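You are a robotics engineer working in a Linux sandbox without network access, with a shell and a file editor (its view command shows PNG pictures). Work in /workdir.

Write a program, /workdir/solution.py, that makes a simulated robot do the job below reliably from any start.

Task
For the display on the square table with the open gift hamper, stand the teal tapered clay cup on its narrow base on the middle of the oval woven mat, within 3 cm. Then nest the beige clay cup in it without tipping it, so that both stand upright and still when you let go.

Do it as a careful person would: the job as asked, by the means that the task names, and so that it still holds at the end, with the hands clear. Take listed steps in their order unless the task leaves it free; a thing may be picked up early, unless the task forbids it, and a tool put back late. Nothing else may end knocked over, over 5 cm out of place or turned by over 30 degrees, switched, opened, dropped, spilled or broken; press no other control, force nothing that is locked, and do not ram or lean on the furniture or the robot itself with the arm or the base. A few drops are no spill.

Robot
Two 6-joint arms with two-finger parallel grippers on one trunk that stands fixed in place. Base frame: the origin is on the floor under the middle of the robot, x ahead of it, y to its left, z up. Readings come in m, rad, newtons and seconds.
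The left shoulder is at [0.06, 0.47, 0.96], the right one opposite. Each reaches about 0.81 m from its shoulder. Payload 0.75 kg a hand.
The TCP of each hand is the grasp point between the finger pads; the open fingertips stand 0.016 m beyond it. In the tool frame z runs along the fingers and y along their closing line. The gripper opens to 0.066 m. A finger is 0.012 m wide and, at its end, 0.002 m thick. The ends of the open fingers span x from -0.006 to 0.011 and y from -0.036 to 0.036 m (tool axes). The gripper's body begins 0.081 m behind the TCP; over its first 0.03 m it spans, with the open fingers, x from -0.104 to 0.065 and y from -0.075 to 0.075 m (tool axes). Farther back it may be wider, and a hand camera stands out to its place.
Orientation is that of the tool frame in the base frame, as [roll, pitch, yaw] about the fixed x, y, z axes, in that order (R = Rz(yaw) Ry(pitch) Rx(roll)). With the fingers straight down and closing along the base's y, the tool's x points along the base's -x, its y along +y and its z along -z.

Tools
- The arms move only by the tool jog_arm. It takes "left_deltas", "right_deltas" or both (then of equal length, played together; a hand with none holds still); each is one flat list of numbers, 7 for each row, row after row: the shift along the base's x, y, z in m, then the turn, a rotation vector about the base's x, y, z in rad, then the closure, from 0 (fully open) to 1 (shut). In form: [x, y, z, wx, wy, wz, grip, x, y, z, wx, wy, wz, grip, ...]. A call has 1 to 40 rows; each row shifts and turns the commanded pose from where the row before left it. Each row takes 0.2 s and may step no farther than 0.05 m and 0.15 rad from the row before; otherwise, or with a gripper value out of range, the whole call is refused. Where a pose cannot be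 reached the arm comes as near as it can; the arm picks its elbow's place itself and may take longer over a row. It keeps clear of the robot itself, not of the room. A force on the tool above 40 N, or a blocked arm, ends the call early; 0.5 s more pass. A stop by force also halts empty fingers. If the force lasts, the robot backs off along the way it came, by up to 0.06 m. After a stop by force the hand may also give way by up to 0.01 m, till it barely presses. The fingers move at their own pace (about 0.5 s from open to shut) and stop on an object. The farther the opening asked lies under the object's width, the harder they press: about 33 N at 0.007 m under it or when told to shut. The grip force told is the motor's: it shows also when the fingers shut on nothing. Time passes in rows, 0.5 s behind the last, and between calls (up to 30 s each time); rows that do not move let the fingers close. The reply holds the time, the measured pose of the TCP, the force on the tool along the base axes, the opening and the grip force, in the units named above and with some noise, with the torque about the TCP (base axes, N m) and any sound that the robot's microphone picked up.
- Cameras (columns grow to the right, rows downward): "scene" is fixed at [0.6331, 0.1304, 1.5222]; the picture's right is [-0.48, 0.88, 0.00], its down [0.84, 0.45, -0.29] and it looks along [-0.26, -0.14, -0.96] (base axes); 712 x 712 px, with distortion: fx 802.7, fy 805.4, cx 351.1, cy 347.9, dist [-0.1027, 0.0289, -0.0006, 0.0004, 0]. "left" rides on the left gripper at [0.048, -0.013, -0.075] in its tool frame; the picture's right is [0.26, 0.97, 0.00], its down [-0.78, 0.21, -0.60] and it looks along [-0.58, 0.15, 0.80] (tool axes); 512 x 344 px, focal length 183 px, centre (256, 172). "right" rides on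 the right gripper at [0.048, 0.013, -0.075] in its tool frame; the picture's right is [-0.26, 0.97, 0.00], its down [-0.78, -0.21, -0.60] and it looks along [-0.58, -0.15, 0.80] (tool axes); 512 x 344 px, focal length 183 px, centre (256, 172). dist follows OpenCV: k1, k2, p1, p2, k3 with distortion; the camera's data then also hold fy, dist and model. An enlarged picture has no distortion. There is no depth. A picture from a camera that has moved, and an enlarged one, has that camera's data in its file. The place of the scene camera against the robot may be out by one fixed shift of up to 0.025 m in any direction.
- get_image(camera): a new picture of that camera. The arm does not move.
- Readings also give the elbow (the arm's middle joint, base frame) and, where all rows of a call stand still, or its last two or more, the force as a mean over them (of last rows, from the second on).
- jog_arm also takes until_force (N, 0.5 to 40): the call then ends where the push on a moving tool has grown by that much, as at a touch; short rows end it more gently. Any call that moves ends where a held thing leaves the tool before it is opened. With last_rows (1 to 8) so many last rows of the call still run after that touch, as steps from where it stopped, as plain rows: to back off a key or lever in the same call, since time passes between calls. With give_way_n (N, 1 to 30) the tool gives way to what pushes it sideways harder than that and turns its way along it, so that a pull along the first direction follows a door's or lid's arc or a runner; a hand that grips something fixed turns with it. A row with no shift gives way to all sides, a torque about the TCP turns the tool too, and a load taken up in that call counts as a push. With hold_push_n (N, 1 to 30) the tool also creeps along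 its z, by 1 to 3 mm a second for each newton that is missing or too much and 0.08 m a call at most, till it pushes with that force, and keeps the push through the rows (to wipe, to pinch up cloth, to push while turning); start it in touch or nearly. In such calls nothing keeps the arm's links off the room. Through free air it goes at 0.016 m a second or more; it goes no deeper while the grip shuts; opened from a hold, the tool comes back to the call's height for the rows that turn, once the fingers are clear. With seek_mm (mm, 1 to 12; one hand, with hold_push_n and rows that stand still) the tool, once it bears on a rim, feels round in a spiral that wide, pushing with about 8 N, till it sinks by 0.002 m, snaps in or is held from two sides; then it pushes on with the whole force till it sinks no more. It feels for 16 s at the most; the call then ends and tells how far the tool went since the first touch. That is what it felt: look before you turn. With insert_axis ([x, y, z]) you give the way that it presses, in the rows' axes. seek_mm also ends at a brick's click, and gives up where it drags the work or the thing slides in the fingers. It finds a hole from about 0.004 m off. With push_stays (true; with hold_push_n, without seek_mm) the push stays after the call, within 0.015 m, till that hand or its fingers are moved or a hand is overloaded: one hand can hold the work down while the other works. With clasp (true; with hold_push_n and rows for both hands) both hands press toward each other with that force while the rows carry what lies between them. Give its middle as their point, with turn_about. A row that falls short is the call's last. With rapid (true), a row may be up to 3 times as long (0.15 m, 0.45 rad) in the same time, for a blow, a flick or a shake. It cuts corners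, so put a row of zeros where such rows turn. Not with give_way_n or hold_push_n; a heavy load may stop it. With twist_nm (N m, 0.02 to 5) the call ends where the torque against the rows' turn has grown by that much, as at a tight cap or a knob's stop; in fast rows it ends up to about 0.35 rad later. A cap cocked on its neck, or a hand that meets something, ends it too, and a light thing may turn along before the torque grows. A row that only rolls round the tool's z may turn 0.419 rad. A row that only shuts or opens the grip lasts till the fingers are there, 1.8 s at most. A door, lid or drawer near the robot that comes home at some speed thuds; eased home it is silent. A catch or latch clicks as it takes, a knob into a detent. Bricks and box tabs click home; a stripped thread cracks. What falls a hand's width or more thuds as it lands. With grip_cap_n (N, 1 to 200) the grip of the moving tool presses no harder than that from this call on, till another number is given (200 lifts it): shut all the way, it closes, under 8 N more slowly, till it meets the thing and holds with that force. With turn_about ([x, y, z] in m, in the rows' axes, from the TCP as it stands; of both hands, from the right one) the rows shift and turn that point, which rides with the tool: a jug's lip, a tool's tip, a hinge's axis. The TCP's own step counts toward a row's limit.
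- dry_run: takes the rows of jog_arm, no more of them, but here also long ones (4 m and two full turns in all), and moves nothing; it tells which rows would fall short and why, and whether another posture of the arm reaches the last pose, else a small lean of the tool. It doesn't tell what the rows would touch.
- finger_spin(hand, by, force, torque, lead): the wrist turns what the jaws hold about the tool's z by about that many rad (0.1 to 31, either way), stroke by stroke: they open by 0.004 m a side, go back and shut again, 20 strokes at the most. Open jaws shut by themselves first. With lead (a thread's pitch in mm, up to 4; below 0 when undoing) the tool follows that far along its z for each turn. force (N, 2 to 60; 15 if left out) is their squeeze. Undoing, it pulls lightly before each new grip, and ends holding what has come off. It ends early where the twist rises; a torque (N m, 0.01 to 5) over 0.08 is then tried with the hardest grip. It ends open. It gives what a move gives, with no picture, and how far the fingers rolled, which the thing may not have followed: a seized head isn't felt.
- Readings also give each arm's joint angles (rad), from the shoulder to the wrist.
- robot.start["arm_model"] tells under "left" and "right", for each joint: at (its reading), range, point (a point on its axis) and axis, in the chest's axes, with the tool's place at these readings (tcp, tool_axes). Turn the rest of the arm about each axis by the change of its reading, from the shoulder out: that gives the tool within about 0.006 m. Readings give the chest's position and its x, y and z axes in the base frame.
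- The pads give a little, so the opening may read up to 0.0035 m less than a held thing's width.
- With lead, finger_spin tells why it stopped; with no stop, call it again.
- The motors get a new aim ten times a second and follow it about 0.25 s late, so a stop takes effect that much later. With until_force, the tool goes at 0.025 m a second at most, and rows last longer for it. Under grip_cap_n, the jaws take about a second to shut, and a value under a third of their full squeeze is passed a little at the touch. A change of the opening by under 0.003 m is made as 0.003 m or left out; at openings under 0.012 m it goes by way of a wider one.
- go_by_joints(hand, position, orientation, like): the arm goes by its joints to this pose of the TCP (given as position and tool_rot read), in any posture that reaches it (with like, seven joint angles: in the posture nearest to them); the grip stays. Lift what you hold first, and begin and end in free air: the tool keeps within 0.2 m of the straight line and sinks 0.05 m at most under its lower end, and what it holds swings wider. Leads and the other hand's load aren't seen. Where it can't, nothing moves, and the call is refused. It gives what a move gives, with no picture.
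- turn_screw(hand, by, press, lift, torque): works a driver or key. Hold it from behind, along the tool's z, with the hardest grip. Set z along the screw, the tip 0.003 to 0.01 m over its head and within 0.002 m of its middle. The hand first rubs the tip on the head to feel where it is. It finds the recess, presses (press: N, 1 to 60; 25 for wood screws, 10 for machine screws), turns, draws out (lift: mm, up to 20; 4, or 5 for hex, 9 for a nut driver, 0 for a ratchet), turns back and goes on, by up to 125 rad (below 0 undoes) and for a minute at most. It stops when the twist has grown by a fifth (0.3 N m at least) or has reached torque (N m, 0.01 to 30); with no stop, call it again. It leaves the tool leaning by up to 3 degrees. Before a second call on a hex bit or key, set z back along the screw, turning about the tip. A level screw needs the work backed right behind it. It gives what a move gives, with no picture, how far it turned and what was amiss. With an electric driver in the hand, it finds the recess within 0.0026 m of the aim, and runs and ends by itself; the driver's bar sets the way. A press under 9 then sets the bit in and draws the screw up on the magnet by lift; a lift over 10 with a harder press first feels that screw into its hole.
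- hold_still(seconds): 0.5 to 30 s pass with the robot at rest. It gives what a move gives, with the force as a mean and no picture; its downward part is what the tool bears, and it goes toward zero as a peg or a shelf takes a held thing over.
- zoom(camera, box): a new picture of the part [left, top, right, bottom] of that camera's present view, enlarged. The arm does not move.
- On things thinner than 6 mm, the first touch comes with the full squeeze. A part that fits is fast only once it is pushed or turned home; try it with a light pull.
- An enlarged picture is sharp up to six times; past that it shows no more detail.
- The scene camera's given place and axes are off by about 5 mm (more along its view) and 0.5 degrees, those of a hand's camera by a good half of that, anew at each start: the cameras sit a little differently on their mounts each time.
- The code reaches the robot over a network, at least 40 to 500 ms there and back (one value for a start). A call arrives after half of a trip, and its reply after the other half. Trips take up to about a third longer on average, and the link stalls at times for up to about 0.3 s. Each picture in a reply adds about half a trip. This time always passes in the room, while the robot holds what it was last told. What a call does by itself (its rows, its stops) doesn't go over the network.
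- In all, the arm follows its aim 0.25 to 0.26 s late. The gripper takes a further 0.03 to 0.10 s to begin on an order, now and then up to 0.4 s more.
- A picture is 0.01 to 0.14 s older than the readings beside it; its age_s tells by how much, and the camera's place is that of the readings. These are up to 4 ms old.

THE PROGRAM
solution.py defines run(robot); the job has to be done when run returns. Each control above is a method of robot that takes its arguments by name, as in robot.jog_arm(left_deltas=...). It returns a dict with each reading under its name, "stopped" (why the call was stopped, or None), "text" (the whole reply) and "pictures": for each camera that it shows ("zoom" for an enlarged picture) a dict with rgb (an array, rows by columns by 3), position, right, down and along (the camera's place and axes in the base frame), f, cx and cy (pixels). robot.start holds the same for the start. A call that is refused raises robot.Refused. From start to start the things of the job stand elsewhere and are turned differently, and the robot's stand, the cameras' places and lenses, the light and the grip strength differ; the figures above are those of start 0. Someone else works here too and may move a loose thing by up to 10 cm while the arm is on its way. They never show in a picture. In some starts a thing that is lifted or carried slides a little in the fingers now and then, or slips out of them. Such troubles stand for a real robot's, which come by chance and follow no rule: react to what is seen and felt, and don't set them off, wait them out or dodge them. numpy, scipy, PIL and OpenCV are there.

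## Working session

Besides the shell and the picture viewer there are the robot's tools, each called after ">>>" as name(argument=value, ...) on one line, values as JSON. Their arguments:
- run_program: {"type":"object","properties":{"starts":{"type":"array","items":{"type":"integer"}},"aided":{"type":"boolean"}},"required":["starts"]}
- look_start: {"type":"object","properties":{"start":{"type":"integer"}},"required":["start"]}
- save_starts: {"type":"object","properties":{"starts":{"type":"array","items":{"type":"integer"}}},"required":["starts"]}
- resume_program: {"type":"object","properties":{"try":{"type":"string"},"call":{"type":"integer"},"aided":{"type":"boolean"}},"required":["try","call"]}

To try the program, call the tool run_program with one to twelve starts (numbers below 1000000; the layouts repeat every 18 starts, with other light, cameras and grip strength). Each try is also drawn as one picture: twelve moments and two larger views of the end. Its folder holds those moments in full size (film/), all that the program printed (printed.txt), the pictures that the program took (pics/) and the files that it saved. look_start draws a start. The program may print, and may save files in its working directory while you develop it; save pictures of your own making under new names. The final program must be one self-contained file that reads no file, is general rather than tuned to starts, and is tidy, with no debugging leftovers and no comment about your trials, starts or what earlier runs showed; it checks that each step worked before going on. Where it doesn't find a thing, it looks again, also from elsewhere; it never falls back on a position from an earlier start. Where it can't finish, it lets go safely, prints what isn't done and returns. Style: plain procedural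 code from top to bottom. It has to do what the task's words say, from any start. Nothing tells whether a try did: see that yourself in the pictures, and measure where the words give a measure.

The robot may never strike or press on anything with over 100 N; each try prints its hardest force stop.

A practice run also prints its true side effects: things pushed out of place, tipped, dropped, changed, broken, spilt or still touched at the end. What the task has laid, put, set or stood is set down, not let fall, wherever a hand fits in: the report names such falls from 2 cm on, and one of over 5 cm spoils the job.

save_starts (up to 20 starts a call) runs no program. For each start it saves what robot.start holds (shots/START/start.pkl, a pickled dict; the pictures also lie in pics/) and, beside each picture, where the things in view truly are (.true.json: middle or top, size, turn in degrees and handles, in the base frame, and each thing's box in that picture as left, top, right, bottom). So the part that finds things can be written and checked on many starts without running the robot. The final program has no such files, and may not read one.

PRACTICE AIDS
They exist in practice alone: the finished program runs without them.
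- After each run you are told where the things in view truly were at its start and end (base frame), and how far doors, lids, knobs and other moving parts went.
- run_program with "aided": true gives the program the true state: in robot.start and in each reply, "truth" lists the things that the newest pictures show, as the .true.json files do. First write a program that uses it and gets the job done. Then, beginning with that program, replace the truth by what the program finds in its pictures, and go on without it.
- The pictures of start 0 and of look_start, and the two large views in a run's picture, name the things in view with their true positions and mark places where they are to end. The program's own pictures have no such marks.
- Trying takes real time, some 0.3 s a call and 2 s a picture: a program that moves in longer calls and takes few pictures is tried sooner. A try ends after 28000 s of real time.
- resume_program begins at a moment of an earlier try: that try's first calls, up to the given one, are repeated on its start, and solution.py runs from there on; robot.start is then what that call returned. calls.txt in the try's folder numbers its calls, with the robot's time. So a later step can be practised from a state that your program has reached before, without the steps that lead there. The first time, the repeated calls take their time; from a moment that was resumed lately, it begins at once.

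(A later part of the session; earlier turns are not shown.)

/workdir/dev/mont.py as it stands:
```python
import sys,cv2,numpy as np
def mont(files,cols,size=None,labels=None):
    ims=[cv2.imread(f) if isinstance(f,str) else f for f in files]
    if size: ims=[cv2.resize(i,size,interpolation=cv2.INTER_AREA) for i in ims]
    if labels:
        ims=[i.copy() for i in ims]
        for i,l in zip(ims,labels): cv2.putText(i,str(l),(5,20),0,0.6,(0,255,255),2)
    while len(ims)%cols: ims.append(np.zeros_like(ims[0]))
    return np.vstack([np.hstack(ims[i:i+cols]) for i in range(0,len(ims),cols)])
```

```bash
cd /workdir; cat src/e_job.py; cat dev/build.sh; cat dev/shim.py
```

```text
# ---------------------------------------------------------------- looking

def snapshot(job, camera):
    return prepare(dict(job["robot"].get_image(camera=camera)["pictures"][camera], camera=camera))


def enlarged(job, view, around):
    """The enlargement round a place of what a camera has just shown."""
    size = np.array(view["free"].shape[::-1])
    half = min(0.075 * view["f"] / np.linalg.norm(around - view["position"]), size.min() / 2)
    middle = project(view, around).clip(half, size - half)
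    box = np.r_[middle - half, middle + half].round().astype(int).tolist()
    picture = job["robot"].zoom(camera=view["camera"], box=box)["pictures"]["zoom"]
    scale = 240 / picture["rgb"].shape[1]
    return prepare({"rgb": cv2.resize(picture["rgb"], None, fx=scale, fy=scale, interpolation=cv2.INTER_AREA),
                    **{key: picture[key] * scale for key in ("f", "cx", "cy")},
                    **{key: view[key] for key in ("position", "right", "down", "along")}})


def place_camera(job, hand, view):
    position, axes = hand_pose(job, hand)
    place, view["right"], view["down"], view["along"] = job["arms"][hand]["mount"] @ axes.T
    view["position"] = position + place


def look(job, hand, turn_doubt, place_doubt=None, hold=None):
    """A picture of a hand's camera. It puts the hand's skew right and, given a doubt, its shift."""
    arm, things = job["arms"][hand], job["things"]
    view = snapshot(job, hand)
    place_camera(job, hand, view)
    hide_fingers(view, *hand_pose(job, hand), job["reading"][hand + "_grip_width"])
    around = dict(view, free=view["free"].copy())
    if hold:
        hide(around, cup_body(in_room(hold, *hand_pose(job, hand))))
    plain = dict(around, free=around["free"].copy())
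    for cup in job["cups"].values():
        hide(plain, cup_body(cup))
    if "mat" in things:
        hide(plain, placed(things["mat"], ring(1, 0, 24) * [*MAT_HALF, 0]))
    turn, support = find_turn_error(plain, job["turns"].values(), max(turn_doubt, 0.02))
    if support > 30:
        arm["skew"] = turned(turn / (1 + 0.02 / support / turn_doubt ** 2)) @ arm["skew"]
    if place_doubt and things:
        place_camera(job, hand, around)
        doubt = np.array([place_doubt, place_doubt, 0.0005 if hold else 0.004])
        shift, match = find_place_error(around, things, job["cups"].values(), doubt)
        if match > 30:
            arm["shift"] = (arm["shift"] + shift).clip([-0.06, -0.06, -0.016], [0.06, 0.06, 0.016])
            arm["doubt"] = 0.013
    place_camera(job, hand, view)
    return view


def standing_height(job, place):
    """The height of the rim of a cup that stands at a place, on the mat or beside it."""
    on_mat = (np.r_[place[:2] - job["things"]["mat"][:2], 0] @ turned(job["things"]["mat"][2] * UP))[:2]
    return TABLE_TOP + CUP_HEIGHT + MAT_THICK * (np.linalg.norm(on_mat / (np.array(MAT_HALF) + 0.01)) < 1)


def rim_at(view, cup, height):
    """Where a cup's rim would be at another height, to look the same to a camera."""
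    return on_plane(view, project(view, cup["rim"]), height)[0]


def find_cup(job, view, colour):
    """The upright cup of a colour, anywhere on the table in a picture."""
    places = table_places(view, TABLE_TOP + CUP_HEIGHT + 0.015, 0.003, job["things"]["hamper"])
    for place, _ in round_places(view, likeness(view, colour), RIM_RADIUS - 0.001, places, 2):
        cup = spot_cup(enlarged(job, view, place), colour, upright(place), "mapping")
        if cup:
            return upright(rim_at(view, cup, standing_height(job, cup["rim"])))
    return None


def add_to_map(job, view):
    """Search a picture for what the map lacks; all things are sought anew in the scene camera's."""
    things, cups = job["things"], job["cups"]
    for name, find in (("hamper", find_hamper), ("mat", find_mat), ("carton", find_carton), ("holder", find_holder)):
        if view["camera"] == "scene" or name not in things:
            pose = find(view, things.get("hamper"))
            things.update({} if pose is None else {name: pose})
        if name == "hamper" and name in things:
            hide_hamper(view, things[name])
            job["turns"][name] = things[name][2]
    if "hamper" not in things or "mat" not in things:
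        return
    if view["camera"] == "scene":
        job["turns"]["room"] = find_room_turn(view, things["mat"])
    for colour in {"teal", "beige"} - set(cups):
        cup = find_cup(job, view, colour)
        cups.update({colour: cup} if cup else {})
    if "beige" in cups and job["teal at"] is not None:
        rise = (SEAT_RISE + LEDGE_RISE) / 2
        inner = rim_at(view, cups["beige"], job["teal at"][2] + rise)
        if level_distance(inner, cups["teal"]["rim"] if "teal" in cups else job["teal at"]) < 0.04:
            cups.update(beige=upright(inner, SEAT_RISE), teal=upright(inner - rise * UP))
    if "teal" in cups:
        job["teal at"] = cups["teal"]["rim"]


def unmapped(job):
    return [name for name in ("hamper", "mat", "carton", "holder", "teal", "beige") if name not in {**job["things"], **job["cups"]}]


def survey(job):
    """Map the table from the scene camera, and from the hands' cameras where that misses something."""
    for hand in HANDS:
        park(job, hand)
    job.update(working=None, cups={})
    job["things"].pop("mat", None)
    add_to_map(job, snapshot(job, "scene"))
    for hand in HANDS:
        for lookout in LOOKOUTS:
            if unmapped(job) and travel(job, hand, *high_pose(job["arms"][hand], *lookout)):
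                add_to_map(job, look(job, hand, 0.06, job["arms"][hand]["doubt"]))
        park(job, hand)


def side_pose(job, hand, place):
    """The pose near a hand's parking place from which its camera best shows a place from the side, and its cost."""
    arm = job["arms"][hand]
    inward = -np.sign(arm["shoulder"][1]) * np.linspace(0.7, PARK[0], 4)
    turns = np.linspace(-1.8, 1.8, 13)
    stances = lattice(inward, [PARK[1]], [1.06, 1.12], turns, np.linspace(0.4, 1.6, 7), turns)
    positions, axes = pose_of(arm, stances)
    cameras = arm["mount"] @ np.swapaxes(axes, 1, 2)
    sight = place - positions - cameras[:, 0]
    right, down, along = np.einsum("nij,nj->in", cameras[:, 1:], unit(sight))
    sharpness = level_distance(sight, 0) / (sight ** 2).sum(1)
    gap = hand_room(obstacles(job, [place + 1]), arm, positions, axes, FULL_OPENING)
    cost = (strain(gap - 0.02, ease(arm, positions, axes)) + 20 * (right ** 2 + (down + 0.33) ** 2) + FORBIDDEN * (along < 0.8)
            + 0.2 * (stances[:, 3] ** 2 + stances[:, 5] ** 2) - sharpness + FORBIDDEN * (level_distance(sight, 0) < -sight[:, 2]))
    k = np.argmin(cost)
    return cost[k], hand, positions[k], axes[k]


def measure_nest(job):
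    """How far the beige rim stands over the teal one and how the cup leans, by one hand's camera or, in doubt, by both."""
    cup, rises, axes = job["cups"]["beige"], [], []
    for cost, hand, *pose in sorted(side_pose(job, hand, cup["rim"]) for hand in HANDS):
        if cost < FORBIDDEN / 2 and travel(job, hand, *pose):
            view = enlarged(job, look(job, hand, 0.06, job["arms"][hand]["doubt"]), cup["rim"] - 0.03 * UP)
            inner = spot_cup(view, "beige", cup, "nested")
            rise = inner and nest_rise(view, inner)
            if rise:
                rises.append(rise)
                axes.append(inner["axis"])
        park(job, hand)
        if rises and abs(np.mean(rises) - (SEAT_RISE + LEDGE_RISE) / 2) > 0.0025:
            break
    return (np.mean(rises), unit(np.mean(axes, 0))) if rises else (None, None)


# ---------------------------------------------------------------- handling a cup
# A hold is a cup in the tool's axes.

def in_hand(cup, position, axes):
    return dict(cup, rim=(cup["rim"] - position) @ axes, axis=cup["axis"] @ axes)


def in_room(hold, position, axes):
    return dict(hold, rim=position + axes @ hold["rim"], axis=axes @ hold["axis"])


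def bearing(hold, rim, axes):
    """The pose nearest to some axes at which the held cup is upright with its rim at a place."""
    axes = turned(righting(axes @ hold["axis"])) @ axes
    return rim - axes @ hold["rim"], axes


def holding(job, hand):
    return job["arms"][hand]["closure"] == 1 and job["reading"][hand + "_grip_width"] > 0.0012


def approach(job, colour, *goal):
    """Plan, go over the cup and find out where the hand truly is; then plan again with that."""
    plan = plan_move(job, colour, *goal)
    for _ in range(3):
        if plan is None:
            break
        hand, grip = plan["hand"], plan["grip"]
        position, axes = pinch_on(job["cups"][colour], grip)
        job["arms"][hand]["closure"] = 1 - OPENING / FULL_OPENING
        if not (park(job, HANDS[hand == "left"]) and travel(job, hand, overhead(job["arms"][hand], position, axes), axes)):
            return None
        look(job, hand, 0.06, job["arms"][hand]["doubt"])
        job["working"] = hand
        plan, planned = plan_move(job, colour, *goal), plan
        if plan and plan["hand"] == hand and plan["grip"] == grip:
            return plan
    return plan and planned


def come_down(job, hand, colour, grip):
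    """Bring the open fingers down round a cup's wall, in stages. The cup, or None where it isn't or doesn't stay as mapped."""
    cup = mapped = job["cups"][colour]
    for height, place_doubt, leeway in ((HOVER, 0.01, 0.018), (0.058, None, 0.009), (0.034, None, 0.007), (0.005, None, 0.007)):
        position, axes = pinch_on(cup, grip)
        if not settle(job, hand, position + height * UP, axes, 0.002 + 0.06 * height, 0.012 + 0.2 * height):
            return None
        view = look(job, hand, 0.025 if place_doubt else 0.012, place_doubt)
        seen = spot_cup(view, colour, cup, "standing")
        if seen is None or level_distance(rim_at(view, seen, cup["rim"][2]), cup["rim"]) > leeway:
            return None
        cup = dict(cup, rim=seen["rim"])
    lower = (mapped["rim"] - cup["rim"]) * UP
    job["arms"][hand]["shift"] = job["arms"][hand]["shift"] + lower
    return dict(cup, rim=cup["rim"] + lower)


def grasp(job, hand, cup, grip):
    """Pinch the wall that the fingers stand round. The hold, or None where they hold nothing."""
    if settle(job, hand, *pinch_on(cup, grip)):
        set_fingers(job, hand, 0.0)
    return in_hand(dict(cup, shown=CUP_HEIGHT), *hand_pose(job, hand)) if holding(job, hand) else None


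def check_hold(job, hand, colour, hold, turn_doubt=0.012, place_doubt=None):
    """How the cup now sits in the fingers, or None where it is out of them; and the picture round it."""
    if not holding(job, hand):
        return None, None
    view = look(job, hand, turn_doubt, place_doubt, hold)
    position, axes = hand_pose(job, hand)
    guess, heading = in_room(hold, position, axes), np.arctan2(-axes[0, 1], axes[1, 1])
    cup = spot_cup(view, colour, guess, "held", heading) or spot_cup(view, colour, guess, "slid", heading) or guess
    hide(view, cup_body(cup))
    return in_hand(cup, position, axes), view


def carry(job, hand, colour, hold, way, turns):
    """Lift the cup and take it along a way, in stretches that make up for the arm's sag and any slide."""
    far = level_distance(way[0], way[-1]) > 0.06
    for first, last in ((0, 1), (1, 5), (5, 9)):
        poses = [bearing(hold, rim, axes) for rim, axes in zip(way[first:last], turns[first:last])]
        arrived = jog(job, hand, poses, 0.02) and settle(job, hand, *poses[-1], 0.005)
        hold, _ = check_hold(job, hand, colour, hold, 0.025, 0.008 if last == 9 and far else None)
        if hold is None or not arrived:
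            return hold, False
    return hold, True


def set_down(job, hand, hold, rim, axes):
    """Lower the held cup over a place of its rim till it bears on something. False where that is well above it."""
    position, axes = bearing(hold, rim, axes)
    friction = FRICTION
    for height in (0.018, 0.009):
        settle(job, hand, position + height * UP, axes, 0.003)
        friction = max(friction, job["reading"][hand + "_contact_force"][2])
    push = min(TOUCH + friction - job["reading"][hand + "_contact_force"][2], 25)
    job["reading"] = job["robot"].jog_arm(**{hand + "_deltas": [0, 0, -0.0012, 0, 0, 0, 1] * 36}, until_force=push)
    return hand_pose(job, hand)[0][2] < position[2] + 0.014


def lower_in(job, hand, hold, rim, axes):
    """Lower the held beige cup into the teal one till its rim is at a place. The hold, and whether it got there."""
    for height in (0.025, 0.012, 0.0):
        settle(job, hand, *bearing(hold, rim + height * UP, axes), 0.003, push=TOUCH + FRICTION)
        hold = check_hold(job, hand, "beige", hold, 0.005)[0] if height > 0.02 else hold
        if hold is None:
            return None, False
    return hold, np.linalg.norm(in_room(hold, *hand_pose(job, hand))["rim"] - rim) < 0.012


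def let_go(job, hand):
    """Open the fingers round the wall and rise straight out of the cup."""
    position, axes = hand_pose(job, hand)
    if job["arms"][hand]["closure"] == 1:
        set_fingers(job, hand, LOOSE)
    settle(job, hand, position + 0.05 * UP, axes, 0.012, 0.015)
    set_fingers(job, hand, OPENING)


def find_under(job, hand, hold, axes):
    """The hold, and the teal cup as seen past the held one from the nearby places that show most of its rim."""
    teal, arm = job["cups"]["teal"], job["arms"][hand]
    hold, view = check_hold(job, hand, "beige", hold)
    if hold is None:
        return None, None
    here = in_room(hold, *hand_pose(job, hand))["rim"]
    rims = teal["rim"] + lattice(*[np.linspace(-0.05, 0.05, 11)] * 2, [OVER_RIM])
    shown = sample(view["free"], project(view, (teal["rim"] + here - rims)[:, None] + ring(RIM_RADIUS, 0, 36))).mean(1)
    positions, axes = bearing(hold, rims, axes)
    columns, all_axes = obstacles(job, [teal["rim"]]), np.broadcast_to(axes, (len(rims), 3, 3))
    gap = np.minimum(hand_room(columns, arm, positions, all_axes, 0.0), cup_room(columns, rims))
    cost = 0.1 * strain(gap, ease(arm, positions, all_axes)) + 6 * level_distance(rims, teal["rim"]) - 2 * shown.clip(max=0.6)
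    for _ in range(2):
        k = np.argmin(cost)
        settle(job, hand, positions[k], axes, 0.005)
        hold, view = check_hold(job, hand, "beige", hold)
        seen = hold and spot_cup(view, "teal", teal, "under")
        if seen or hold is None:
            break
        cost += level_distance(rims, rims[k]) < 0.025
    return hold, seen


def put_back(job, hand, colour, hold, plan, rim):
    """Take a held cup back along its way and stand it where its rim was."""
    here = in_room(hold, *hand_pose(job, hand))["rim"]
    steps = np.linspace(np.argmin(level_distance(plan["way"], here)), 0, 9).round().astype(int)
    way = np.vstack([[*here[:2], plan["way"][steps[0], 2]], plan["way"][steps[1:]]])
    hold, _ = carry(job, hand, colour, hold, way, plan["axes"][steps])
    if hold:
        set_down(job, hand, hold, rim, plan["axes"][0])


def move_cup(job, colour, end, turn=None):
    """Take a cup and leave it with its rim at the end, on the table or in the teal cup; failing that, put it back.

    Given a turn, a nested cup is lifted, made upright, turned by that much and lowered again.
    """
    start = job["cups"][colour]["rim"]
    nesting = colour == "beige" and level_distance(end, job["cups"]["teal"]["rim"]) < 0.02
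    entering = nesting and turn is None
    plan = approach(job, colour, end, OVER_RIM - RELEASE_RISE if entering else LIFT, turn)
    if plan is None:
        return
    hand, axes = plan["hand"], plan["axes"][-1]
    cup = come_down(job, hand, colour, plan["grip"])
    hold, arrived = cup and grasp(job, hand, cup, plan["grip"]), False
    if hold:
        del job["cups"][colour]
        plan["way"], end = (rims + (cup["rim"] - start) * (1 - level_distance(rims, start)[..., None] / 0.08).clip(0)
                            for rims in (plan["way"], end))
        hold, arrived = carry(job, hand, colour, hold, plan["way"], plan["axes"])
    if arrived and entering:
        hold, teal = find_under(job, hand, hold, axes)
        arrived = teal and settle(job, hand, *bearing(hold, teal["rim"] + OVER_RIM * UP, axes), 0.003)
        end = teal and teal["rim"] + RELEASE_RISE * UP
    if arrived and nesting:
        hold, arrived = lower_in(job, hand, hold, end, axes)
    elif arrived:
        arrived = set_down(job, hand, hold, end, axes)
    if hold and not arrived and turn is None:
        put_back(job, hand, colour, hold, plan, cup["rim"])
    let_go(job, hand)


# ---------------------------------------------------------------- the job

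def work(job):
    """Look at the table and do the next thing that it lacks, till it is right. Tells what isn't done."""
    lacking, aside, misses, leeway = None, None, 0, np.radians(4.5)
    for _ in range(16):
        survey(job)
        if unmapped(job):
            lacking, misses = "not found: " + ", ".join(unmapped(job)), misses + 1
            if misses > 2:
                break
            continue
        teal, beige = job["cups"]["teal"]["rim"], job["cups"]["beige"]["rim"]
        middle = np.r_[job["things"]["mat"][:2], TABLE_TOP + MAT_THICK + CUP_HEIGHT]
        nested = level_distance(teal, beige) < 0.01
        aside = beige if aside is None else aside
        if level_distance(teal, middle) > (0.023 if nested else 0.014):
            lacking = "the teal cup is not on the middle of the mat"
            if nested or level_distance(beige, middle) < 0.09:
                move_cup(job, "beige", aside)
            else:
                move_cup(job, "teal", middle)
        elif not nested:
            lacking = "the beige cup is not nested in the teal one"
            move_cup(job, "beige", teal + RELEASE_RISE * UP)
        else:
            rise, axis = measure_nest(job)
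            if rise is None:
                return "the cups are nested, but it could not be seen how deep"
            seated = rise < (SEAT_RISE + LEDGE_RISE) / 2
            if seated and axis[2] > np.cos(leeway):
                return None
            lacking = "the beige cup is in the teal one, but " + ("leans" if seated else "not fully seated")
            leeway += np.radians(1.5) * seated
            job["cups"]["beige"] = dict(upright(teal + rise * UP, SEAT_RISE), axis=axis)
            move_cup(job, "beige", teal + SEAT_RISE * UP + (UP - axis) * CUP_HEIGHT / 2, 0.0 if seated else FREEING_TURN)
    return lacking


def run(robot):
    job = {"robot": robot, "reading": robot.start, "things": {}, "cups": {}, "turns": {}, "teal at": None,
           "working": None, "arms": {hand: describe_arm(robot.start, hand) for hand in HANDS}}
    lacking = work(job)
    print("Not done: " + lacking if lacking else "Done: the cups stand nested on the middle of the mat.")
#!/bin/bash
cd /workdir; cat src/[a-y]_*.py > dev/sol.py
if [ "$1" = final ]; then cp dev/sol.py solution.py; elif [ -n "$1" ]; then cat dev/sol.py $1 > solution.py; fi


# ======== development wrapper
import pickle as _pk, time as _time, traceback as _tb
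np.set_printoptions(suppress=True, linewidth=200, precision=4)
_LOG, _TXT, _BRIEF = [], [], []
_ST = {"truth": [], "n": 0, "clock": 0}
def _say(*a): _TXT.append(" ".join(map(str, a)).replace("np.float64", ""))
def _note(s): _BRIEF.append(s); _say("  **", s)
def _cups():
    return [t for t in _ST["truth"] if t["name"] == "clay cup"]
def _rel(c):
    if len(c) != 2: return ""
    t, b = sorted(c, key=lambda t: t["centre"][2])
    return "(%.0f t%d,%d y%d)" % (1000 * (b["centre"][2] - t["centre"][2]), t["tilt"], b["tilt"], (b["yaw"] - t["yaw"] + 18) % 36 - 18)
class _Spy:
    def __init__(self, robot):
        self.r, self.start, self.Refused = robot, robot.start, robot.Refused
        self.last = robot.start
    def __getattr__(self, name):
        def call(**k):
            r = getattr(self.r, name)(**k)
            _ST["n"] += 1
            _LOG.append((_ST["n"], name, k, r))
            if name == "jog_arm":
                for h in HANDS:
                    if h + "_deltas" in k:
                        rows = np.reshape(k[h + "_deltas"], (-1, 7))
                        want = np.array(self.last[h + "_position"]) + rows[:, :3].sum(0)
                        R = Rotation.from_euler("xyz", self.last[h + "_tool_rot"])
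                        for w in rows[:, 3:6]: R = Rotation.from_rotvec(w) * R
                        e = (Rotation.from_euler("xyz", r[h + "_tool_rot"]) * R.inv()).as_rotvec()
                        snd = [l for l in r["text"].split("\n") if "sound" in l or "heard" in l or "thud" in l]
                        _say("#%d %.1fs %s %d rows d=%s -> %s err %s deg %s F %s w %.4f/%.0fN %s" % (_ST["n"], r["clock"], h[0], len(rows), (1000 * rows[:, :3].sum(0)).round(0), r[h + "_position"],
                              (1000 * (r[h + "_position"] - want)).round(0), np.degrees(e).round(0), r[h + "_contact_force"], r[h + "_grip_width"], r[h + "_grasp_force"], r["stopped"] or ""), *snd)
                        if snd or (r["stopped"] and "until_force" not in k): _note("#%d!%s" % (_ST["n"], (str(r["stopped"]) + " ".join(snd))[:50]))
                        _ST["clock"] = r["clock"]
            if "clock" in r and "left_position" in r: self.last = r
            if r.get("truth") is not None and r.get("pictures"):
                _ST["truth"] = r["truth"]
                _say("#%d %s %s" % (_ST["n"], name, k.get("camera")), *["%s t%s y%.0f" % (t["centre"], t["tilt"], t["yaw"]) for t in _cups()])
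            elif r.get("pictures"): _say("#%d %s %s" % (_ST["n"], name, k.get("camera")))
            return r
        return call
_spot = spot_cup
def spot_cup(view, colour, guess, *a, **k):
    c = _spot(view, colour, guess, *a, **k)
    _LOG.append((_ST["n"], "spot", dict(colour=colour, guess=guess, a=a, k=k, free=np.packbits(view["free"] > 0.5), position=view["position"]), c))
    if c is None: _note("#%d no-%s-%s" % (_ST["n"], colour, a[0]))
    elif a[0] in ("held", "slid") and abs(c["rim"] - guess["rim"])[2] > 0.006: _note("#%d slide%+.0f" % (_ST["n"], 1000 * (c["rim"] - guess["rim"])[2]))
    if c is None: pass
    else: _say("    spot", colour, a[0], "rim", c["rim"], "moved", (1000 * (c["rim"] - guess["rim"])).round(1), "tilt", np.degrees(-righting(c["axis"]))[:2].round(1),
                "val %.2f seen %.2f sharp %.2f tint %.2f" % (c["value"], c["seen"], c["sharp"], c["tint"]))
    return c
_plan = plan_move
def plan_move(job, colour, *a, **k):
    p = _plan(job, colour, *a, **k)
    _say("    plan", colour, p and ("cost %.2f" % p["cost"], p["hand"], p["grip"][0], np.degrees(p["grip"][1:]).round(), "turn %.0f" % np.degrees(turn_between(p["axes"][0], p["axes"][-1])[2]), p["way"][[0, 4, -1]].round(3).tolist()))
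    if p is None: _note("NOPLAN")
    return p
_come = come_down
def come_down(job, hand, colour, grip):
    c = _come(job, hand, colour, grip); _note("%s:%s%.0f%s" % (colour, hand[0], np.degrees(grip[1]), "" if c else " lost")); return c
_survey = survey
def survey(job, *a, **k):
    o = _survey(job, *a, **k)
    _note("S")
    _say("    survey", {n: v.round(3).tolist() for n, v in job["things"].items()}, {n: c["rim"].round(3).tolist() for n, c in job["cups"].items()}, job["turns"])
    return o
_fte, _fpe, _look = find_turn_error, find_place_error, look
def find_turn_error(view, *a):
    r = _fte(view, *a); _ST["note"] = "turn %s (%.0f)" % (np.degrees(r[0]).round(1), r[1]); return r
def find_place_error(view, *a):
    r = _fpe(view, *a); _ST["note"] += " place %s (%.0f)" % ((1000 * r[0]).round(), r[1]); return r
def look(job, hand, *a, **k):
    v = _look(job, hand, *a, **k); arm = job["arms"][hand]
    _say("    look", _ST["note"], "=> skew", np.degrees(Rotation.from_matrix(arm["skew"]).as_rotvec()).round(1), "shift", (1000 * arm["shift"]).round())
    _LOG.append((_ST["n"], "look", dict(hand=hand, a=a, k=k), dict(cam={q: v[q] for q in ("position", "right", "down", "along")}, pose=hand_pose(job, hand), width=job["reading"][hand + "_grip_width"], things=dict(job["things"]), cups=dict(job["cups"]), turns=dict(job["turns"]))))
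    return v
_set_down, _lower_in, _rise, _enl = set_down, lower_in, nest_rise, enlarged
def set_down(job, hand, hold, rim, axes):
    r = _set_down(job, hand, hold, rim, axes)
    high = 1000 * (in_room(hold, *hand_pose(job, hand))["rim"] - rim)[2]
    job["robot"].get_image(camera=hand)
    _say("    SETDOWN aim", rim, "high %.1f" % high); _note("d%+.0f" % high)
    return r
def lower_in(job, hand, hold, rim, axes):
    r = _lower_in(job, hand, hold, rim, axes)
    high = 1000 * (in_room(r[0] or hold, *hand_pose(job, hand))["rim"] - rim)[2]
    job["robot"].get_image(camera=hand); c = _cups()
    _say("    LOWERED aim", rim, "high %.1f" % high); _note("in%+.0f" % high + _rel(c))
    return r
def nest_rise(view, inner):
    r = _rise(view, inner); c = _cups()
    _LOG.append((_ST["n"], "rise", dict(view={q: view[q] for q in ("rgb", "f", "cx", "cy", "position", "right", "down", "along")}, inner=inner, truth=c), r))
    _note("rise %s/%.1f°" % (r and "%.1f" % (1000 * r), np.degrees(np.arccos(inner["axis"][2]))) + _rel(c))
    return r
_run = run
def run(robot):
    t0 = _time.process_time()
    try: _run(_Spy(robot))
    except Exception: print("CRASH", _tb.format_exc())
    print(" ".join(_BRIEF), "| %.0fs %d calls cpu %.0f" % (_ST["clock"], _ST["n"], _time.process_time() - t0))
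    open("log.txt", "w").write("\n".join(_TXT) + "\n")
    _pk.dump([(0, "start", {}, robot.start)] + _LOG, open("log.pkl", "wb"))
```

```bash
cd /workdir; cat dev/t_yaw.py; echo ------; cat dev/t_cyc.py; echo -----; cat dev/common.py; cat dev/ed.py; ls; ls runs | tail -30
```

```text
from ov import *
import glob,os
np.set_printoptions(suppress=True,precision=1,linewidth=200)
for run in sorted(os.path.basename(p) for p in glob.glob('/workdir/runs/01[34]*')):
    o=''; prev=None
    for x in spots(run):
        k=x['a'][0]; held=k in(0.008,'held'); down=k in(0.007,'standing')
        if not(held or down): continue
        pos,ax=x['look']['pose']; c=x['cup'] or x['guess']
        T=min([t for t in x['truth'] if t['name']=='clay cup'],key=lambda t:np.linalg.norm(np.array(t['centre'])-(c['rim']-0.04*c['axis'])),default=None)
        if T is None: continue
        h=np.degrees(np.arctan2(ax[1,1],ax[0,1])); rel=(T['yaw']-h+18)%36-18
        if down: prev=(rel,x); continue
        if prev: o+='\n   %s%s tilt%3.0f before %3.0f ->'%(x['colour'][0],x['hand'][0],np.degrees(np.arccos(-ax[2,2])),prev[0]); prev=None
        o+=' %.0f/%.1f'%(rel,1000*x['look']['width'])
    print(run,o)
------
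from ov import *
import glob,os
np.set_printoptions(suppress=True,precision=1,linewidth=200)
def cups(r):
    T=[t for t in r.get('truth') or [] if t['name']=='clay cup']
    return sorted(T,key=lambda t:t['centre'][2]) if len(T)==2 else None
for run in sys.argv[1:]:
    L=pickle.load(open(f'/workdir/runs/{run}/log.pkl','rb')); ref=None; last=None; out=''
    for n,name,k,r in L:
        if name=='get_image':
            c=cups(r)
            if not c: continue
            t,b=c; near=np.linalg.norm(np.array(t['centre'][:2])-b['centre'][:2])<0.025
            if not near: continue
            key=(t['centre'],t['yaw'],b['centre'],b['yaw'])
            if key==last: continue
            last=key
            if ref is None: ref=(np.array(t['centre']),t['yaw'],b['yaw'])
            dt=1000*(np.array(t['centre'])-ref[0]); db=1000*(np.array(b['centre'])-t['centre'])
            out+=' | %s%d T%.0f,%.0f,%.0f t%d y%.0f B%.0f,%.0f,%.0f t%d y%.0f'%(k['camera'][0],n,*dt,t['tilt'],t['yaw']-ref[1],*db,b['tilt'],b['yaw']-ref[2])
            if k['camera']=='scene': print(run,out); out=''
-----
import json,pickle,cv2,numpy as np,sys
sys.path.insert(0,'/workdir/dev')
from mont import mont
def load(i):
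    d=pickle.load(open(f'/workdir/shots/{i}/start.pkl','rb'))
    th=[]
    for c in('scene','left','right'):
        for t in json.load(open(f'/workdir/shots/{i}/pics/000_{c}.true.json'))['things']:
            if not any(t['name']==o['name'] and t['centre']==o['centre'] for o in th): th.append(t)
    return d,th
def proj(p,P):
    P=np.atleast_2d(P)-p['position']
    x=P@p['right']/(P@p['along']); y=P@p['down']/(P@p['along'])
    if 'dist' in p:
        k1,k2,p1,p2,k3=p['dist']; r=x*x+y*y; g=1+k1*r+k2*r*r+k3*r**3
        x,y=x*g+2*p1*x*y+p2*(r+2*x*x), y*g+p1*(r+2*y*y)+2*p2*x*y
    return np.c_[p['cx']+p['f']*x,p['cy']+p.get('fy',p['f'])*y]
def circ(c,r,n=60):
    a=np.linspace(0,2*np.pi,n,endpoint=False)
    return np.c_[c[0]+r*np.cos(a),c[1]+r*np.sin(a),np.full(n,c[2])]
from scipy.spatial.transform import Rotation as Rot
from scipy.optimize import least_squares
def thing_pts(t):
    c=np.array(t['centre']); s=np.array(t['size'])/2; n=t['name']
    if t['tilt']>3: return None
    a=np.linspace(0,2*np.pi,48,endpoint=False); e=np.c_[np.cos(a),np.sin(a)]
    def ring(k,z): return np.c_[e*s[:2]*k,np.full(48,z)]
    if n=='clay cup': L=np.vstack([ring(1,s[2]),ring(.88,-0.0),ring(.6,-s[2])])
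    elif n in('incense box','hamper box','hamper insert','display table'): L=np.array([[x,y,z] for x in(-1,1) for y in(-1,1) for z in(-1,1)])*s
    elif 'jar' in n: L=np.vstack([ring(.95,s[2]),ring(1,0),ring(1,-s[2])])
    elif n=='oval woven mat': L=np.vstack([ring(1,s[2]),ring(1,-s[2])])
    elif n=='incense holder': L=np.vstack([ring(1,-s[2]),ring(1,-s[2]+0.01)])
    else: return None
    return c+Rot.from_euler('z',t['yaw'],degrees=True).apply(L)
def moved(p,x):
    R=Rot.from_rotvec(x[3:]); q=dict(p); q['position']=np.array(p['position'])+x[:3]
    for k in('right','down','along'): q[k]=R.apply(np.array(p[k]))
    return q
def true_cam(p,things,verbose=False):
    T=[(thing_pts(t),np.array(t['box'],float),t['name']) for t in things if 'box' in t]
    T=[(P,b,n) for P,b,n in T if P is not None and ((P-p['position'])@p['along']).min()>0.03 and np.abs(b).max()<900]
    def res(x):
        q=moved(p,x); o=[]
        for P,b,n in T:
            u=proj(q,P); o.append(np.r_[u.min(0),u.max(0)]-b)
        return np.r_[np.concatenate(o),x[:3]/0.03,x[3:]/0.3]
    s=least_squares(res,np.zeros(6),x_scale=0.01); s=least_squares(res,s.x,loss='cauchy',f_scale=1,x_scale=0.01)
    r=res(s.x)[:-6]
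    if verbose:
        for (P,b,n),e in zip(T,r.reshape(-1,4)): print('    ',n,b,e.round(1))
    return s.x,np.median(np.abs(r)),len(T)
import os
STARTS=sorted(int(x) for x in os.listdir('/workdir/shots'))
def scene_true(i):
    f=f'/workdir/shots/{i}/cam.pkl'; d,th=load(i)
    if not os.path.exists(f):
        x,e,n=true_cam(d['pictures']['scene'],json.load(open(f'/workdir/shots/{i}/pics/000_scene.true.json'))['things']); pickle.dump(x,open(f,'wb'))
    return d,th,moved(d['pictures']['scene'],pickle.load(open(f,'rb')))
def named(th):
    m=[t for t in th if t['name']=='oval woven mat'][0]; a=np.radians(m['yaw']+180); u=np.array([np.cos(a),np.sin(a),0]); v=np.array([u[1],-u[0],0]); c=np.array(m['centre'])*[1,1,0]
    cups=sorted([t for t in th if t['name']=='clay cup'],key=lambda t:-(np.array(t['centre'])-c)@u)
    W=lambda a,b,z:c+a*u+b*v+[0,0,z]
    return dict(teal=cups[0],beige=cups[1],mat=m,W=W,yaw=m['yaw'])
def edit(p,*pairs):
    p='/workdir/'+p; s=open(p).read()
    for a,b in pairs:
        if isinstance(a,tuple):
            i=s.index(a[0]); j=s.index(a[1],i) if a[1] else len(s); s=s[:i]+b+s[j:]
        else:
            assert s.count(a)==1,(p,a,s.count(a)); s=s.replace(a,b)
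    open(p,'w').write(s)
__pycache__
dev
pics
runs
shots
solution.py
src
src_013
start0
view
002_start0
005_start0
006_start0
007_start6
008_start6
009_start6
010_start6
011_start1
011_start3
012_start2
012_start4
012_start5
012_start7
013_start10
013_start11
013_start2
013_start7
013_start8
013_start9
014_start12
014_start13
014_start14
014_start15
014_start16
014_start17
014_start2
014_start7
```

```bash
cd /workdir/dev; python t_yaw.py 2>&1 | cut -c1-160 | head -70; grep -n "" ../runs/014_start14/log.txt | sed -n 1,400p | grep -A60 "beige:" | cut -c1-210 | head -100
```

```text
013_start10 
   tl tilt 28 before  -4 -> 3/5.7 4/5.7 4/5.7
   br tilt 14 before -11 -> -9/4.9 -9/4.9 -9/4.9 -9/4.9 -9/4.9 -9/4.9
013_start11 
   tl tilt 28 before   0 -> 0/6.2 -0/6.2 -0/6.2
   br tilt 28 before   6 -> 11/5.0 10/5.0 10/5.0 10/5.0 11/5.0 11/5.0
013_start2 
   tl tilt 12 before  14 -> 15/4.3 15/4.3 14/4.3
   br tilt 22 before   8 -> -1/6.5 -2/6.5 -2/6.5 -3/6.5 -1/6.5 -4/7.3 -1/6.7 -1/6.6 -0/6.5
   tl tilt 22 before   9 -> 8/5.6 7/5.6 8/5.6
   br tilt 35 before -14 -> 17/4.5 17/4.5 18/4.5 18/4.5 17/4.5 17/4.2 17/3.7 14/3.3 16/3.3
   br tilt 27 before   1 -> -3/5.7 -8/5.3 -11/5.3 -10/5.3 -8/5.3 -14/4.5
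013_start7 
   tl tilt 21 before   3 -> 2/5.5 2/5.5 2/5.5
   br tilt 22 before  -9 -> 13/4.4 13/4.4 10/4.4 10/4.4 9/4.4 9/4.6 11/4.4 10/4.4 11/4.4
   br tilt 26 before -10 -> 15/3.9 14/3.9 13/3.9 13/3.9 14/3.9 13/3.9
   bl tilt 21 before   7 -> -5/6.2 -5/6.2 -5/6.2 -5/6.2
   br tilt 26 before  10 -> 1/6.2 -1/6.2 -1/6.2
   tl tilt 21 before  14 -> -18/3.0 18/3.0 -18/3.0
   br tilt 22 before -13 -> 11/4.6 11/4.6 11/4.6 12/4.6 10/4.6 10/4.6
013_start8 
   tl tilt 28 before  -9 -> -12/5.0 -12/5.0 -11/5.0
   br tilt  8 before -12 -> 2/5.3 1/5.3 1/5.3 0/5.3 1/5.3 1/5.3
   bl tilt 20 before  13 -> 17/3.3 17/3.3 16/3.3 16/3.3
013_start9 
   tl tilt 28 before  -4 -> -3/6.5 -4/5.7 -3/5.7
   br tilt 28 before  -9 -> -16/3.4 -17/3.0 -18/3.0 -18/3.0 -17/3.0 -18/3.0
014_start12 
   tl tilt 19 before  15 -> 7/5.7 4/5.4 3/5.4
   br tilt  8 before   2 -> 17/3.3 18/3.3 17/3.3 17/3.3 17/3.3 17/3.3
   bl tilt 22 before  16 -> -15/3.9 -15/3.9 -15/3.9 -15/3.9
   bl tilt 22 before -10 -> 0/5.4 2/5.4 1/5.4 1/5.4
   bl tilt 21 before  12 -> -15/3.9 -15/3.9 -14/3.9 -15/3.9
014_start13 
   tl tilt 15 before   9 -> -17/3.4 -17/3.4 -17/3.4
   br tilt 28 before  16 -> 10/5.0 9/5.0 10/5.0 10/5.0 10/5.0 10/5.0
   bl tilt 14 before  11 -> -17/3.4 -17/3.1 -17/3.1 -17/3.1
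   bl tilt 15 before -18 -> -13/4.7 -12/4.7 -12/4.7 -12/4.7
   bl tilt 15 before  -2 -> 17/3.1 17/3.1 17/3.1
   br tilt 35 before  16 -> -9/6.8 -5/6.8 -6/6.8
014_start14 
   tl tilt 23 before -18 -> 14/3.6 15/3.6 15/3.6
   br tilt 22 before   8 -> 13/4.9 12/4.7 12/4.7 12/4.7 12/4.7 12/4.7
014_start15 
   tl tilt 15 before  16 -> 15/4.0 17/3.0
   tl tilt 22 before  10 -> 8/5.3 9/5.3 10/5.3
   br tilt 21 before  -3 -> 12/5.0 12/5.0 12/5.0 11/5.0 11/5.0 12/5.0
014_start16 
   tl tilt 28 before  15 -> -15/4.2 -16/3.7 -16/3.7
   br tilt 35 before -13 -> 10/5.1 18/3.2 -18/3.2 18/3.2 18/3.2 -17/3.0
   bl tilt 14 before -10 -> -14/5.0 -14/4.8 -13/4.8 -14/4.8
014_start17 
   tl tilt 29 before  -0 -> -2/7.6 -2/7.6 -2/7.6
   br tilt 35 before   9 -> 8/5.9
014_start2 
   tl tilt 14 before -14 -> -13/5.0 -13/5.0 -13/5.0
   br tilt 35 before   8 -> 10/5.4 17/3.4 17/3.4 16/3.4 16/3.4 16/3.3
   bl tilt 15 before -18 -> -16/4.2 -16/4.2 -16/4.2 -16/4.2
   bl tilt 15 before -10 -> -4/5.6 -4/5.6 -4/5.6 -4/5.6
   bl tilt 15 before  -0 -> 16/3.7 15/3.7 17/3.2 17/3.2
   bl tilt 14 before  12 -> 18/3.3 18/3.3 18/3.2 18/3.2
   bl tilt 14 before  -7 -> 3/5.4 3/5.4 3/5.4 3/5.4
   bl tilt 16 before   4 -> 15/3.9 16/3.9 15/3.9 15/3.9
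014_start7 
   tl tilt 15 before  15 -> 15/3.9 15/3.7 14/3.7
   br tilt 15 before   8 -> 17/3.5 16/3.5 17/3.5 17/3.5 17/3.5 17/3.5
   bl tilt 14 before  -9 -> -15/3.7 -16/3.7 -16/3.7 -16/3.7
92:  ** beige:r21 lost
93:#53 89.0s r 4 rows d=[ 0.  0. 50.] -> [0.4207, -0.1586, 0.7735] err [ -6.  -3. -21.] deg [-1.  2. -0.] F [5.9, 3.0, -9.2] w 0.0439/0N 
94:#54 90.1s r 2 rows d=[ 6.  3. 21.] -> [0.4239, -0.1561, 0.7934] err [-3.  0. -1.] deg [-0.  0.  0.] F [3.1, 1.0, -8.7] w 0.0439/0N 
95:#55 91.3s r 2 rows d=[0. 0. 0.] -> [0.4243, -0.1555, 0.7949] err [0. 1. 2.] deg [ 0. -0. -0.] F [5.0, 2.4, -6.3] w 0.0439/0N 
96:#56 95.8s r 19 rows d=[-288.  -28.  186.] -> [0.1442, -0.1789, 0.9895] err [8. 5. 9.] deg [-2. -2.  1.] F [1.3, -0.3, -8.0] w 0.0439/0N 
97:#57 get_image scene [0.428, 0.019, 0.667] t0 y33 [0.461, -0.178, 0.661] t0 y-46
98:#58 zoom scene [0.428, 0.019, 0.667] t0 y33 [0.461, -0.178, 0.661] t0 y-46
99:    spot teal mapping rim [0.4245 0.0205 0.7186] moved [ 1.6 -2.3  2.6] tilt [-0.8 -1.1] val 0.82 seen 1.00 sharp 1.06 tint 0.64
100:#59 zoom scene [0.428, 0.019, 0.667] t0 y33 [0.461, -0.178, 0.661] t0 y-46
101:    spot beige mapping rim [ 0.4602 -0.1742  0.7305] moved [ 1.4  1.  14.5] tilt [ 0.1 -1.4] val 0.78 seen 1.00 sharp 1.30 tint 0.85
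102:  ** S
103:    survey {'hamper': [0.663, 0.002, -1.773], 'carton': [0.53, -0.212, 0.649], 'holder': [0.364, -0.066, 0.0], 'mat': [0.423, 0.026, 0.791]} {'teal': [0.422, 0.023, 0.707], 'beige': [0.456, -0.176, 0.701]} 
104:    plan beige ('cost 4.13', 'right', (-1.0), array([21.,  0.]), 'turn 42', [[0.456, -0.176, 0.761], [0.439, -0.077, 0.813], [0.422, 0.023, 0.813]])
105:#60 105.5s r 19 rows d=[316.  38. -24.] -> [0.4576, -0.1417, 0.9714] err [-2. -1.  6.] deg [-1. -1.  0.] F [-13.1, -12.8, -4.5] w 0.0439/0N 
106:#61 get_image right [0.428, 0.019, 0.667] t0 y33 [0.461, -0.178, 0.661] t0 y-46
107:    look turn [-0.1  1.2  1.4] (215) place [-3. -1. -0.] (147) => skew [1.  1.8 2.2] shift [-8. -2.  4.]
108:    plan beige ('cost 4.31', 'right', (-1.0), array([21.,  0.]), 'turn 42', [[0.456, -0.176, 0.761], [0.439, -0.077, 0.813], [0.422, 0.023, 0.813]])
109:#62 109.3s r 7 rows d=[   6.    2. -196.] -> [0.4649, -0.1408, 0.7812] err [ 1. -1.  6.] deg [ 0. -0. -1.] F [2.2, 2.3, 4.2] w 0.0439/0N 
110:#63 get_image right [0.428, 0.019, 0.667] t0 y33 [0.461, -0.178, 0.661] t0 y-46
111:    look turn [-1.2 -0.4 -2.2] (162) place [-1.  6.  3.] (100) => skew [0.  1.5 0.4] shift [-8.  4.  7.]
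112:    spot beige standing rim [ 0.4536 -0.1709  0.7096] moved [-2.5  4.8  8.6] tilt [0.9 0.8] val 0.86 seen 1.00 sharp 1.38 tint 0.59
113:#64 111.6s r 2 rows d=[ -3.  -0. -33.] -> [0.4607, -0.1401, 0.7479] err [-1.  1. -1.] deg [-0. -0.  0.] F [1.6, 2.9, 3.8] w 0.0439/0N 
114:#65 get_image right [0.428, 0.019, 0.667] t0 y33 [0.461, -0.178, 0.661] t0 y-46
115:    look turn [-0.4 -0.1  0.6] (152) => skew [-0.2  1.4  0.7] shift [-8.  4.  7.]
116:    spot beige standing rim [ 0.4533 -0.1711  0.7087] moved [-0.3 -0.2 -0.9] tilt [0.8 1. ] val 0.94 seen 0.89 sharp 1.33 tint 0.67
117:#66 113.8s r 2 rows d=[  1.  -1. -24.] -> [0.459, -0.1434, 0.7215] err [-3. -2. -2.] deg [-0.  0.  0.] F [-7.8, -6.6, 6.4] w 0.0439/0N 
118:#67 114.9s r 1 rows d=[3. 2. 0.] -> [0.4618, -0.1414, 0.7203] err [ 0. -0. -1.] deg [-0.  0.  0.] F [-9.5, -6.1, 6.3] w 0.0439/0N 
119:#68 get_image right [0.428, 0.019, 0.667] t0 y33 [0.461, -0.178, 0.661] t0 y-46
120:    look turn [-0.5 -0.7 -0.3] (150) => skew [-0.4  1.   0.5] shift [-8.  4.  7.]
121:    spot beige standing rim [ 0.4528 -0.1714  0.7078] moved [-0.5 -0.3 -0.9] tilt [0.6 1. ] val 0.82 seen 0.80 sharp 1.07 tint 0.71
122:#69 117.2s r 3 rows d=[ -1.  -0. -26.] -> [0.4616, -0.1414, 0.694] err [0. 0. 0.] deg [ 0. -0.  0.] F [-10.0, -8.7, 7.8] w 0.0439/0N 
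123:#70 get_image right [0.428, 0.019, 0.667] t0 y33 [0.461, -0.178, 0.661] t0 y-46
124:    look turn [ 0.1  0.1 -0.6] (106) => skew [-0.4  1.1  0.3] shift [-8.  4.  7.]
125:    spot beige standing rim [ 0.4532 -0.1711  0.7067] moved [ 0.4  0.3 -1.1] tilt [0.5 1. ] val 0.82 seen 0.70 sharp 1.09 tint 0.66
126:  ** beige:r21
127:#71 119.1s r 1 rows d=[ 0.  0. -6.] -> [0.4615, -0.1416, 0.6874] err [-0. -0. -0.] deg [ 0. -0. -0.] F [-8.9, -9.7, 7.4] w 0.0439/0N 
128:#72 120.7s r 2 rows d=[0. 0. 0.] -> [0.4621, -0.1408, 0.6865] err [ 1.  1. -1.] deg [0. 0. 0.] F [-10.1, -10.6, 5.1] w 0.0049/33N 
129:#73 122.2s r 4 rows d=[-0.  0. 60.] -> [0.4601, -0.1439, 0.7283] err [ -2.  -3. -18.] deg [-1.  1. -0.] F [10.8, 11.1, -11.3] w 0.0049/33N 
130:#74 123.5s r 2 rows d=[ 2.  3. 18.] -> [0.4629, -0.1405, 0.7463] err [ 1.  0. -0.] deg [ 0.  0. -0.] F [10.6, 11.1, -11.2] w 0.0049/33N 
131:#75 get_image right [0.428, 0.019, 0.667] t0 y33 [0.464, -0.179, 0.723] t5 y-41
132:    look turn [-1.1 -1.   0.4] (76) => skew [-1.2  0.4  0.6] shift [-8.  4.  1.]
133:    spot beige held rim [ 0.4568 -0.1698  0.761 ] moved [ 2.7  0.9 -0.2] tilt [-4.3  0.4] val 0.40 seen 0.36 sharp 0.90 tint 0.36
134:#76 127.1s r 9 rows d=[-33.  89.  55.] -> [0.4321, -0.052, 0.803] err [ 2. -1.  2.] deg [ 0.  1. -0.] F [-3.8, -5.8, -5.8] w 0.0047/33N 
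135:#77 get_image right [0.428, 0.019, 0.667] t0 y33 [0.448, -0.083, 0.777] t1 y-14
136:    look turn [1.3 0.8 0.6] (143) => skew [-0.1  1.   1. ] shift [-8.  4.  1.]
137:    spot beige held rim [ 0.4404 -0.0767  0.8153] moved [-1.7  0.7  1.6] tilt [0.7 1.1] val 0.63 seen 0.37 sharp 1.17 tint 0.49
138:#78 130.5s r 8 rows d=[-24.  94.  -3.] -> [0.4103, 0.0435, 0.813] err [ 3.  1. 13.] deg [ 2. -0.  0.] F [-12.3, -20.0, 1.1] w 0.0047/33N 
139:#79 131.6s r 2 rows d=[ -3.  -1. -13.] -> [0.4074, 0.0432, 0.7998] err [-0.  1. -0.] deg [0. 0. 0.] F [-11.2, -19.1, 2.1] w 0.0047/33N 
140:#80 get_image right [0.428, 0.019, 0.667] t0 y33 [0.431, 0.016, 0.774] t1 y1
141:    look turn [0.5 0.2 1.3] (112) place [  7. -12.   0.] (35) => skew [0.3 1.1 2.1] shift [-1. -8.  1.]
142:    spot beige held rim [0.4294 0.0122 0.8124] moved [-0.3  0.3 -0.1] tilt [0.1 0.3] val 0.65 seen 0.36 sharp 1.08 tint 0.60
143:#81 get_image right [0.428, 0.019, 0.667] t0 y33 [0.431, 0.016, 0.774] t1 y1
144:    look turn [0.7 0.1 0.5] (100) => skew [0.5 1.1 2.3] shift [-1. -8.  1.]
145:    spot beige held rim [0.4294 0.0123 0.8123] moved [-0.1  0.1  0. ] tilt [0.3 0.3] val 0.66 seen 0.36 sharp 1.13 tint 0.59
146:#82 134.6s r 2 rows d=[-6. 11.  0.] -> [0.4002, 0.0542, 0.7993] err [-1.  0. -0.] deg [-0. -0.  0.] F [-12.1, -21.6, 1.8] w 0.0047/33N 
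147:#83 get_image right [0.428, 0.019, 0.667] t0 y33 [0.423, 0.027, 0.774] t1 y0
148:    look turn [-1.4  0.1 -1.2] (94) => skew [-0.   1.2  1.8] shift [-1. -8.  1.]
149:    spot beige held rim [0.4214 0.0229 0.8124] moved [ 0.  -0.  -0.1] tilt [-0.7 -0.3] val 0.67 seen 0.37 sharp 1.14 tint 0.60
150:    spot teal under rim [0.4271 0.0151 0.7072] moved [ 4.8 -7.6  0.2] tilt [-0.4  0.8] val 0.54 seen 0.59 sharp 1.01 tint 0.33
151:#84 137.0s r 1 rows d=[ 6. -8.  0.] -> [0.4039, 0.0474, 0.7905] err [-2.  1. -9.] deg [-1.  0.  0.] F [7.6, 12.8, -1.7] w 0.0047/33N 
152:#85 138.0s r 1 rows d=[ 2. -1. 10.] -> [0.4018, 0.0433, 0.7854] err [ -4.  -3. -15.] deg [-1.  1.  0.] F [12.8, 23.4, -7.9] w 0.0047/33N 
153:#86 139.1s r 2 rows d=[ 4.  3. 15.] -> [0.4057, 0.0455, 0.7959] err [-0. -1. -5.] deg [-1.  0. -0.] F [3.8, 5.5, -8.0] w 0.0047/33N 
154:#87 140.5s r 3 rows d=[  0.   1. -29.] -> [0.411, 0.0525, 0.7973] err [ 5.  6. 31.] deg [ 2. -1. -0.] F [1.6, 3.3, 3.3] w 0.0047/33N 
155:#88 141.8s r 3 rows d=[ -5.  -6. -31.] -> [0.4069, 0.0468, 0.7677] err [1. 0. 1.] deg [ 1. -0. -0.] F [-0.7, -1.4, 3.7] w 0.0047/33N 
156:#89 get_image right [0.428, 0.019, 0.667] t0 y33 [0.43, 0.019, 0.74] t2 y0
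157:    look turn [ 1.5 -0.5  1.1] (107) => skew [0.2 1.1 1.9] shift [-1. -8.  1.]
158:    spot beige held rim [0.4282 0.0153 0.7802] moved [-0. -0. -0.] tilt [ 1.  -0.4] val 0.70 seen 0.37 sharp 1.06 tint 0.62
159:#90 144.0s r 2 rows d=[ -1.  -0. -14.] -> [0.4037, 0.0429, 0.7497] err [-2. -4. -4.] deg [-1. -0. -0.] F [-11.1, -18.3, 4.1] w 0.0047/33N 
160:#91 145.0s r 1 rows d=[2. 4. 0.] -> [0.404, 0.0482, 0.7501] err [-2.  2.  0.] deg [0. 0. 0.] F [-12.1, -19.3, 4.7] w 0.0047/33N 
161:#92 146.0s r 1 rows d=[ 2. -2. -9.] -> [0.4044, 0.0461, 0.7416] err [-1. -0.  0.] deg [-0.  0.  0.] F [-11.0, -17.5, 4.8] w 0.0047/33N 
162:#93 get_image right [0.428, 0.019, 0.667] t0 y33 [0.428, 0.018, 0.716] t1 y0
163:    LOWERED aim [0.4271 0.0151 0.7542] high 0.2
164:  ** in+0(49 t0,1 y3)
165:#94 147.7s r 2 rows d=[0. 0. 0.] -> [0.4063, 0.0467, 0.7423] err [2. 1. 1.] deg [ 0. -0. -0.] F [-6.0, -10.9, 4.2] w 0.0297/0N 
166:#95 149.2s r 4 rows d=[-2. -1. 49.] -> [0.4028, 0.0429, 0.7691] err [ -2.  -3. -23.] deg [-1.  1. -0.] F [11.4, 20.1, -8.0] w 0.0297/0N 
167:#96 150.4s r 2 rows d=[ 2.  3. 23.] -> [0.4039, 0.045, 0.7891] err [-1. -1. -3.] deg [-0.  0.  0.] F [7.5, 12.3, -8.3] w 0.0297/0N 
168:#97 151.7s r 2 rows d=[0. 0. 0.] -> [0.4035, 0.045, 0.7906] err [-0.  0.  1.] deg [-0.  0.  0.] F [0.8, 2.6, -6.3] w 0.0437/0N 
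169:#98 156.5s r 20 rows d=[-267. -229.  190.] -> [0.1454, -0.1775, 1.0016] err [ 9.  6. 21.] deg [ 1.  1. -1.] F [1.0, 1.1, -7.8] w 0.0437/0N 
170:#99 get_image scene [0.428, 0.018, 0.667] t0 y34 [0.428, 0.018, 0.701] t0 y-2
171:#100 zoom scene [0.428, 0.018, 0.667] t0 y34 [0.428, 0.018, 0.701] t0 y-2
172:  ** #100 no-teal-mapping
173:#101 zoom scene [0.428, 0.018, 0.667] t0 y34 [0.428, 0.018, 0.701] t0 y-2
174:  ** #101 no-teal-mapping
175:#102 zoom scene [0.428, 0.018, 0.667] t0 y34 [0.428, 0.018, 0.701] t0 y-2
176:    spot beige mapping rim [0.4236 0.021  0.7503] moved [ 9.7 -7.9 34.3] tilt [-0.7 -1. ] val 0.82 seen 1.00 sharp 1.26 tint 0.96
177:  ** S
178:    survey {'hamper': [0.662, 0.002, -1.774], 'carton': [0.53, -0.212, 0.647], 'holder': [0.364, -0.066, 0.0], 'mat': [0.422, 0.026, 0.801]} {'beige': [0.423, 0.022, 0.746], 'teal': [0.423, 0.022, 0.707]} {
179:#103 165.4s l 14 rows d=[118. -42. -82.] -> [0.2598, 0.1334, 0.9247] err [ 1. -1.  5.] deg [-1. -0. -1.] F [-0.1, -1.9, 6.0] w 0.0436/0N 
180:#104 get_image left [0.428, 0.018, 0.667] t0 y34 [0.428, 0.018, 0.701] t0 y-2
181:    look turn [ 0.9  2.  -0.9] (228) place [ 2. -9.  4.] (157) => skew [-0.5  1.9  0.6] shift [-3. -0.  3.]
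182:#105 zoom left [0.428, 0.018, 0.667] t0 y34 [0.428, 0.018, 0.701] t0 y-2
183:    spot beige nested rim [0.4236 0.021  0.7462] moved [ 0.7 -0.8 -0.3] tilt [0.2 0.9] val 1.18 seen 1.00 sharp 1.42 tint 0.72
184:  ** rise 33.0/0.9°(34 t0,0 y0)
185:#106 170.2s l 13 rows d=[-123.   50.   56.] -> [0.1346, 0.1869, 0.9681] err [ -2.   3. -13.] deg [ 2.  0. -0.] F [-0.5, -0.6, -9.0] w 0.0436/0N 
```

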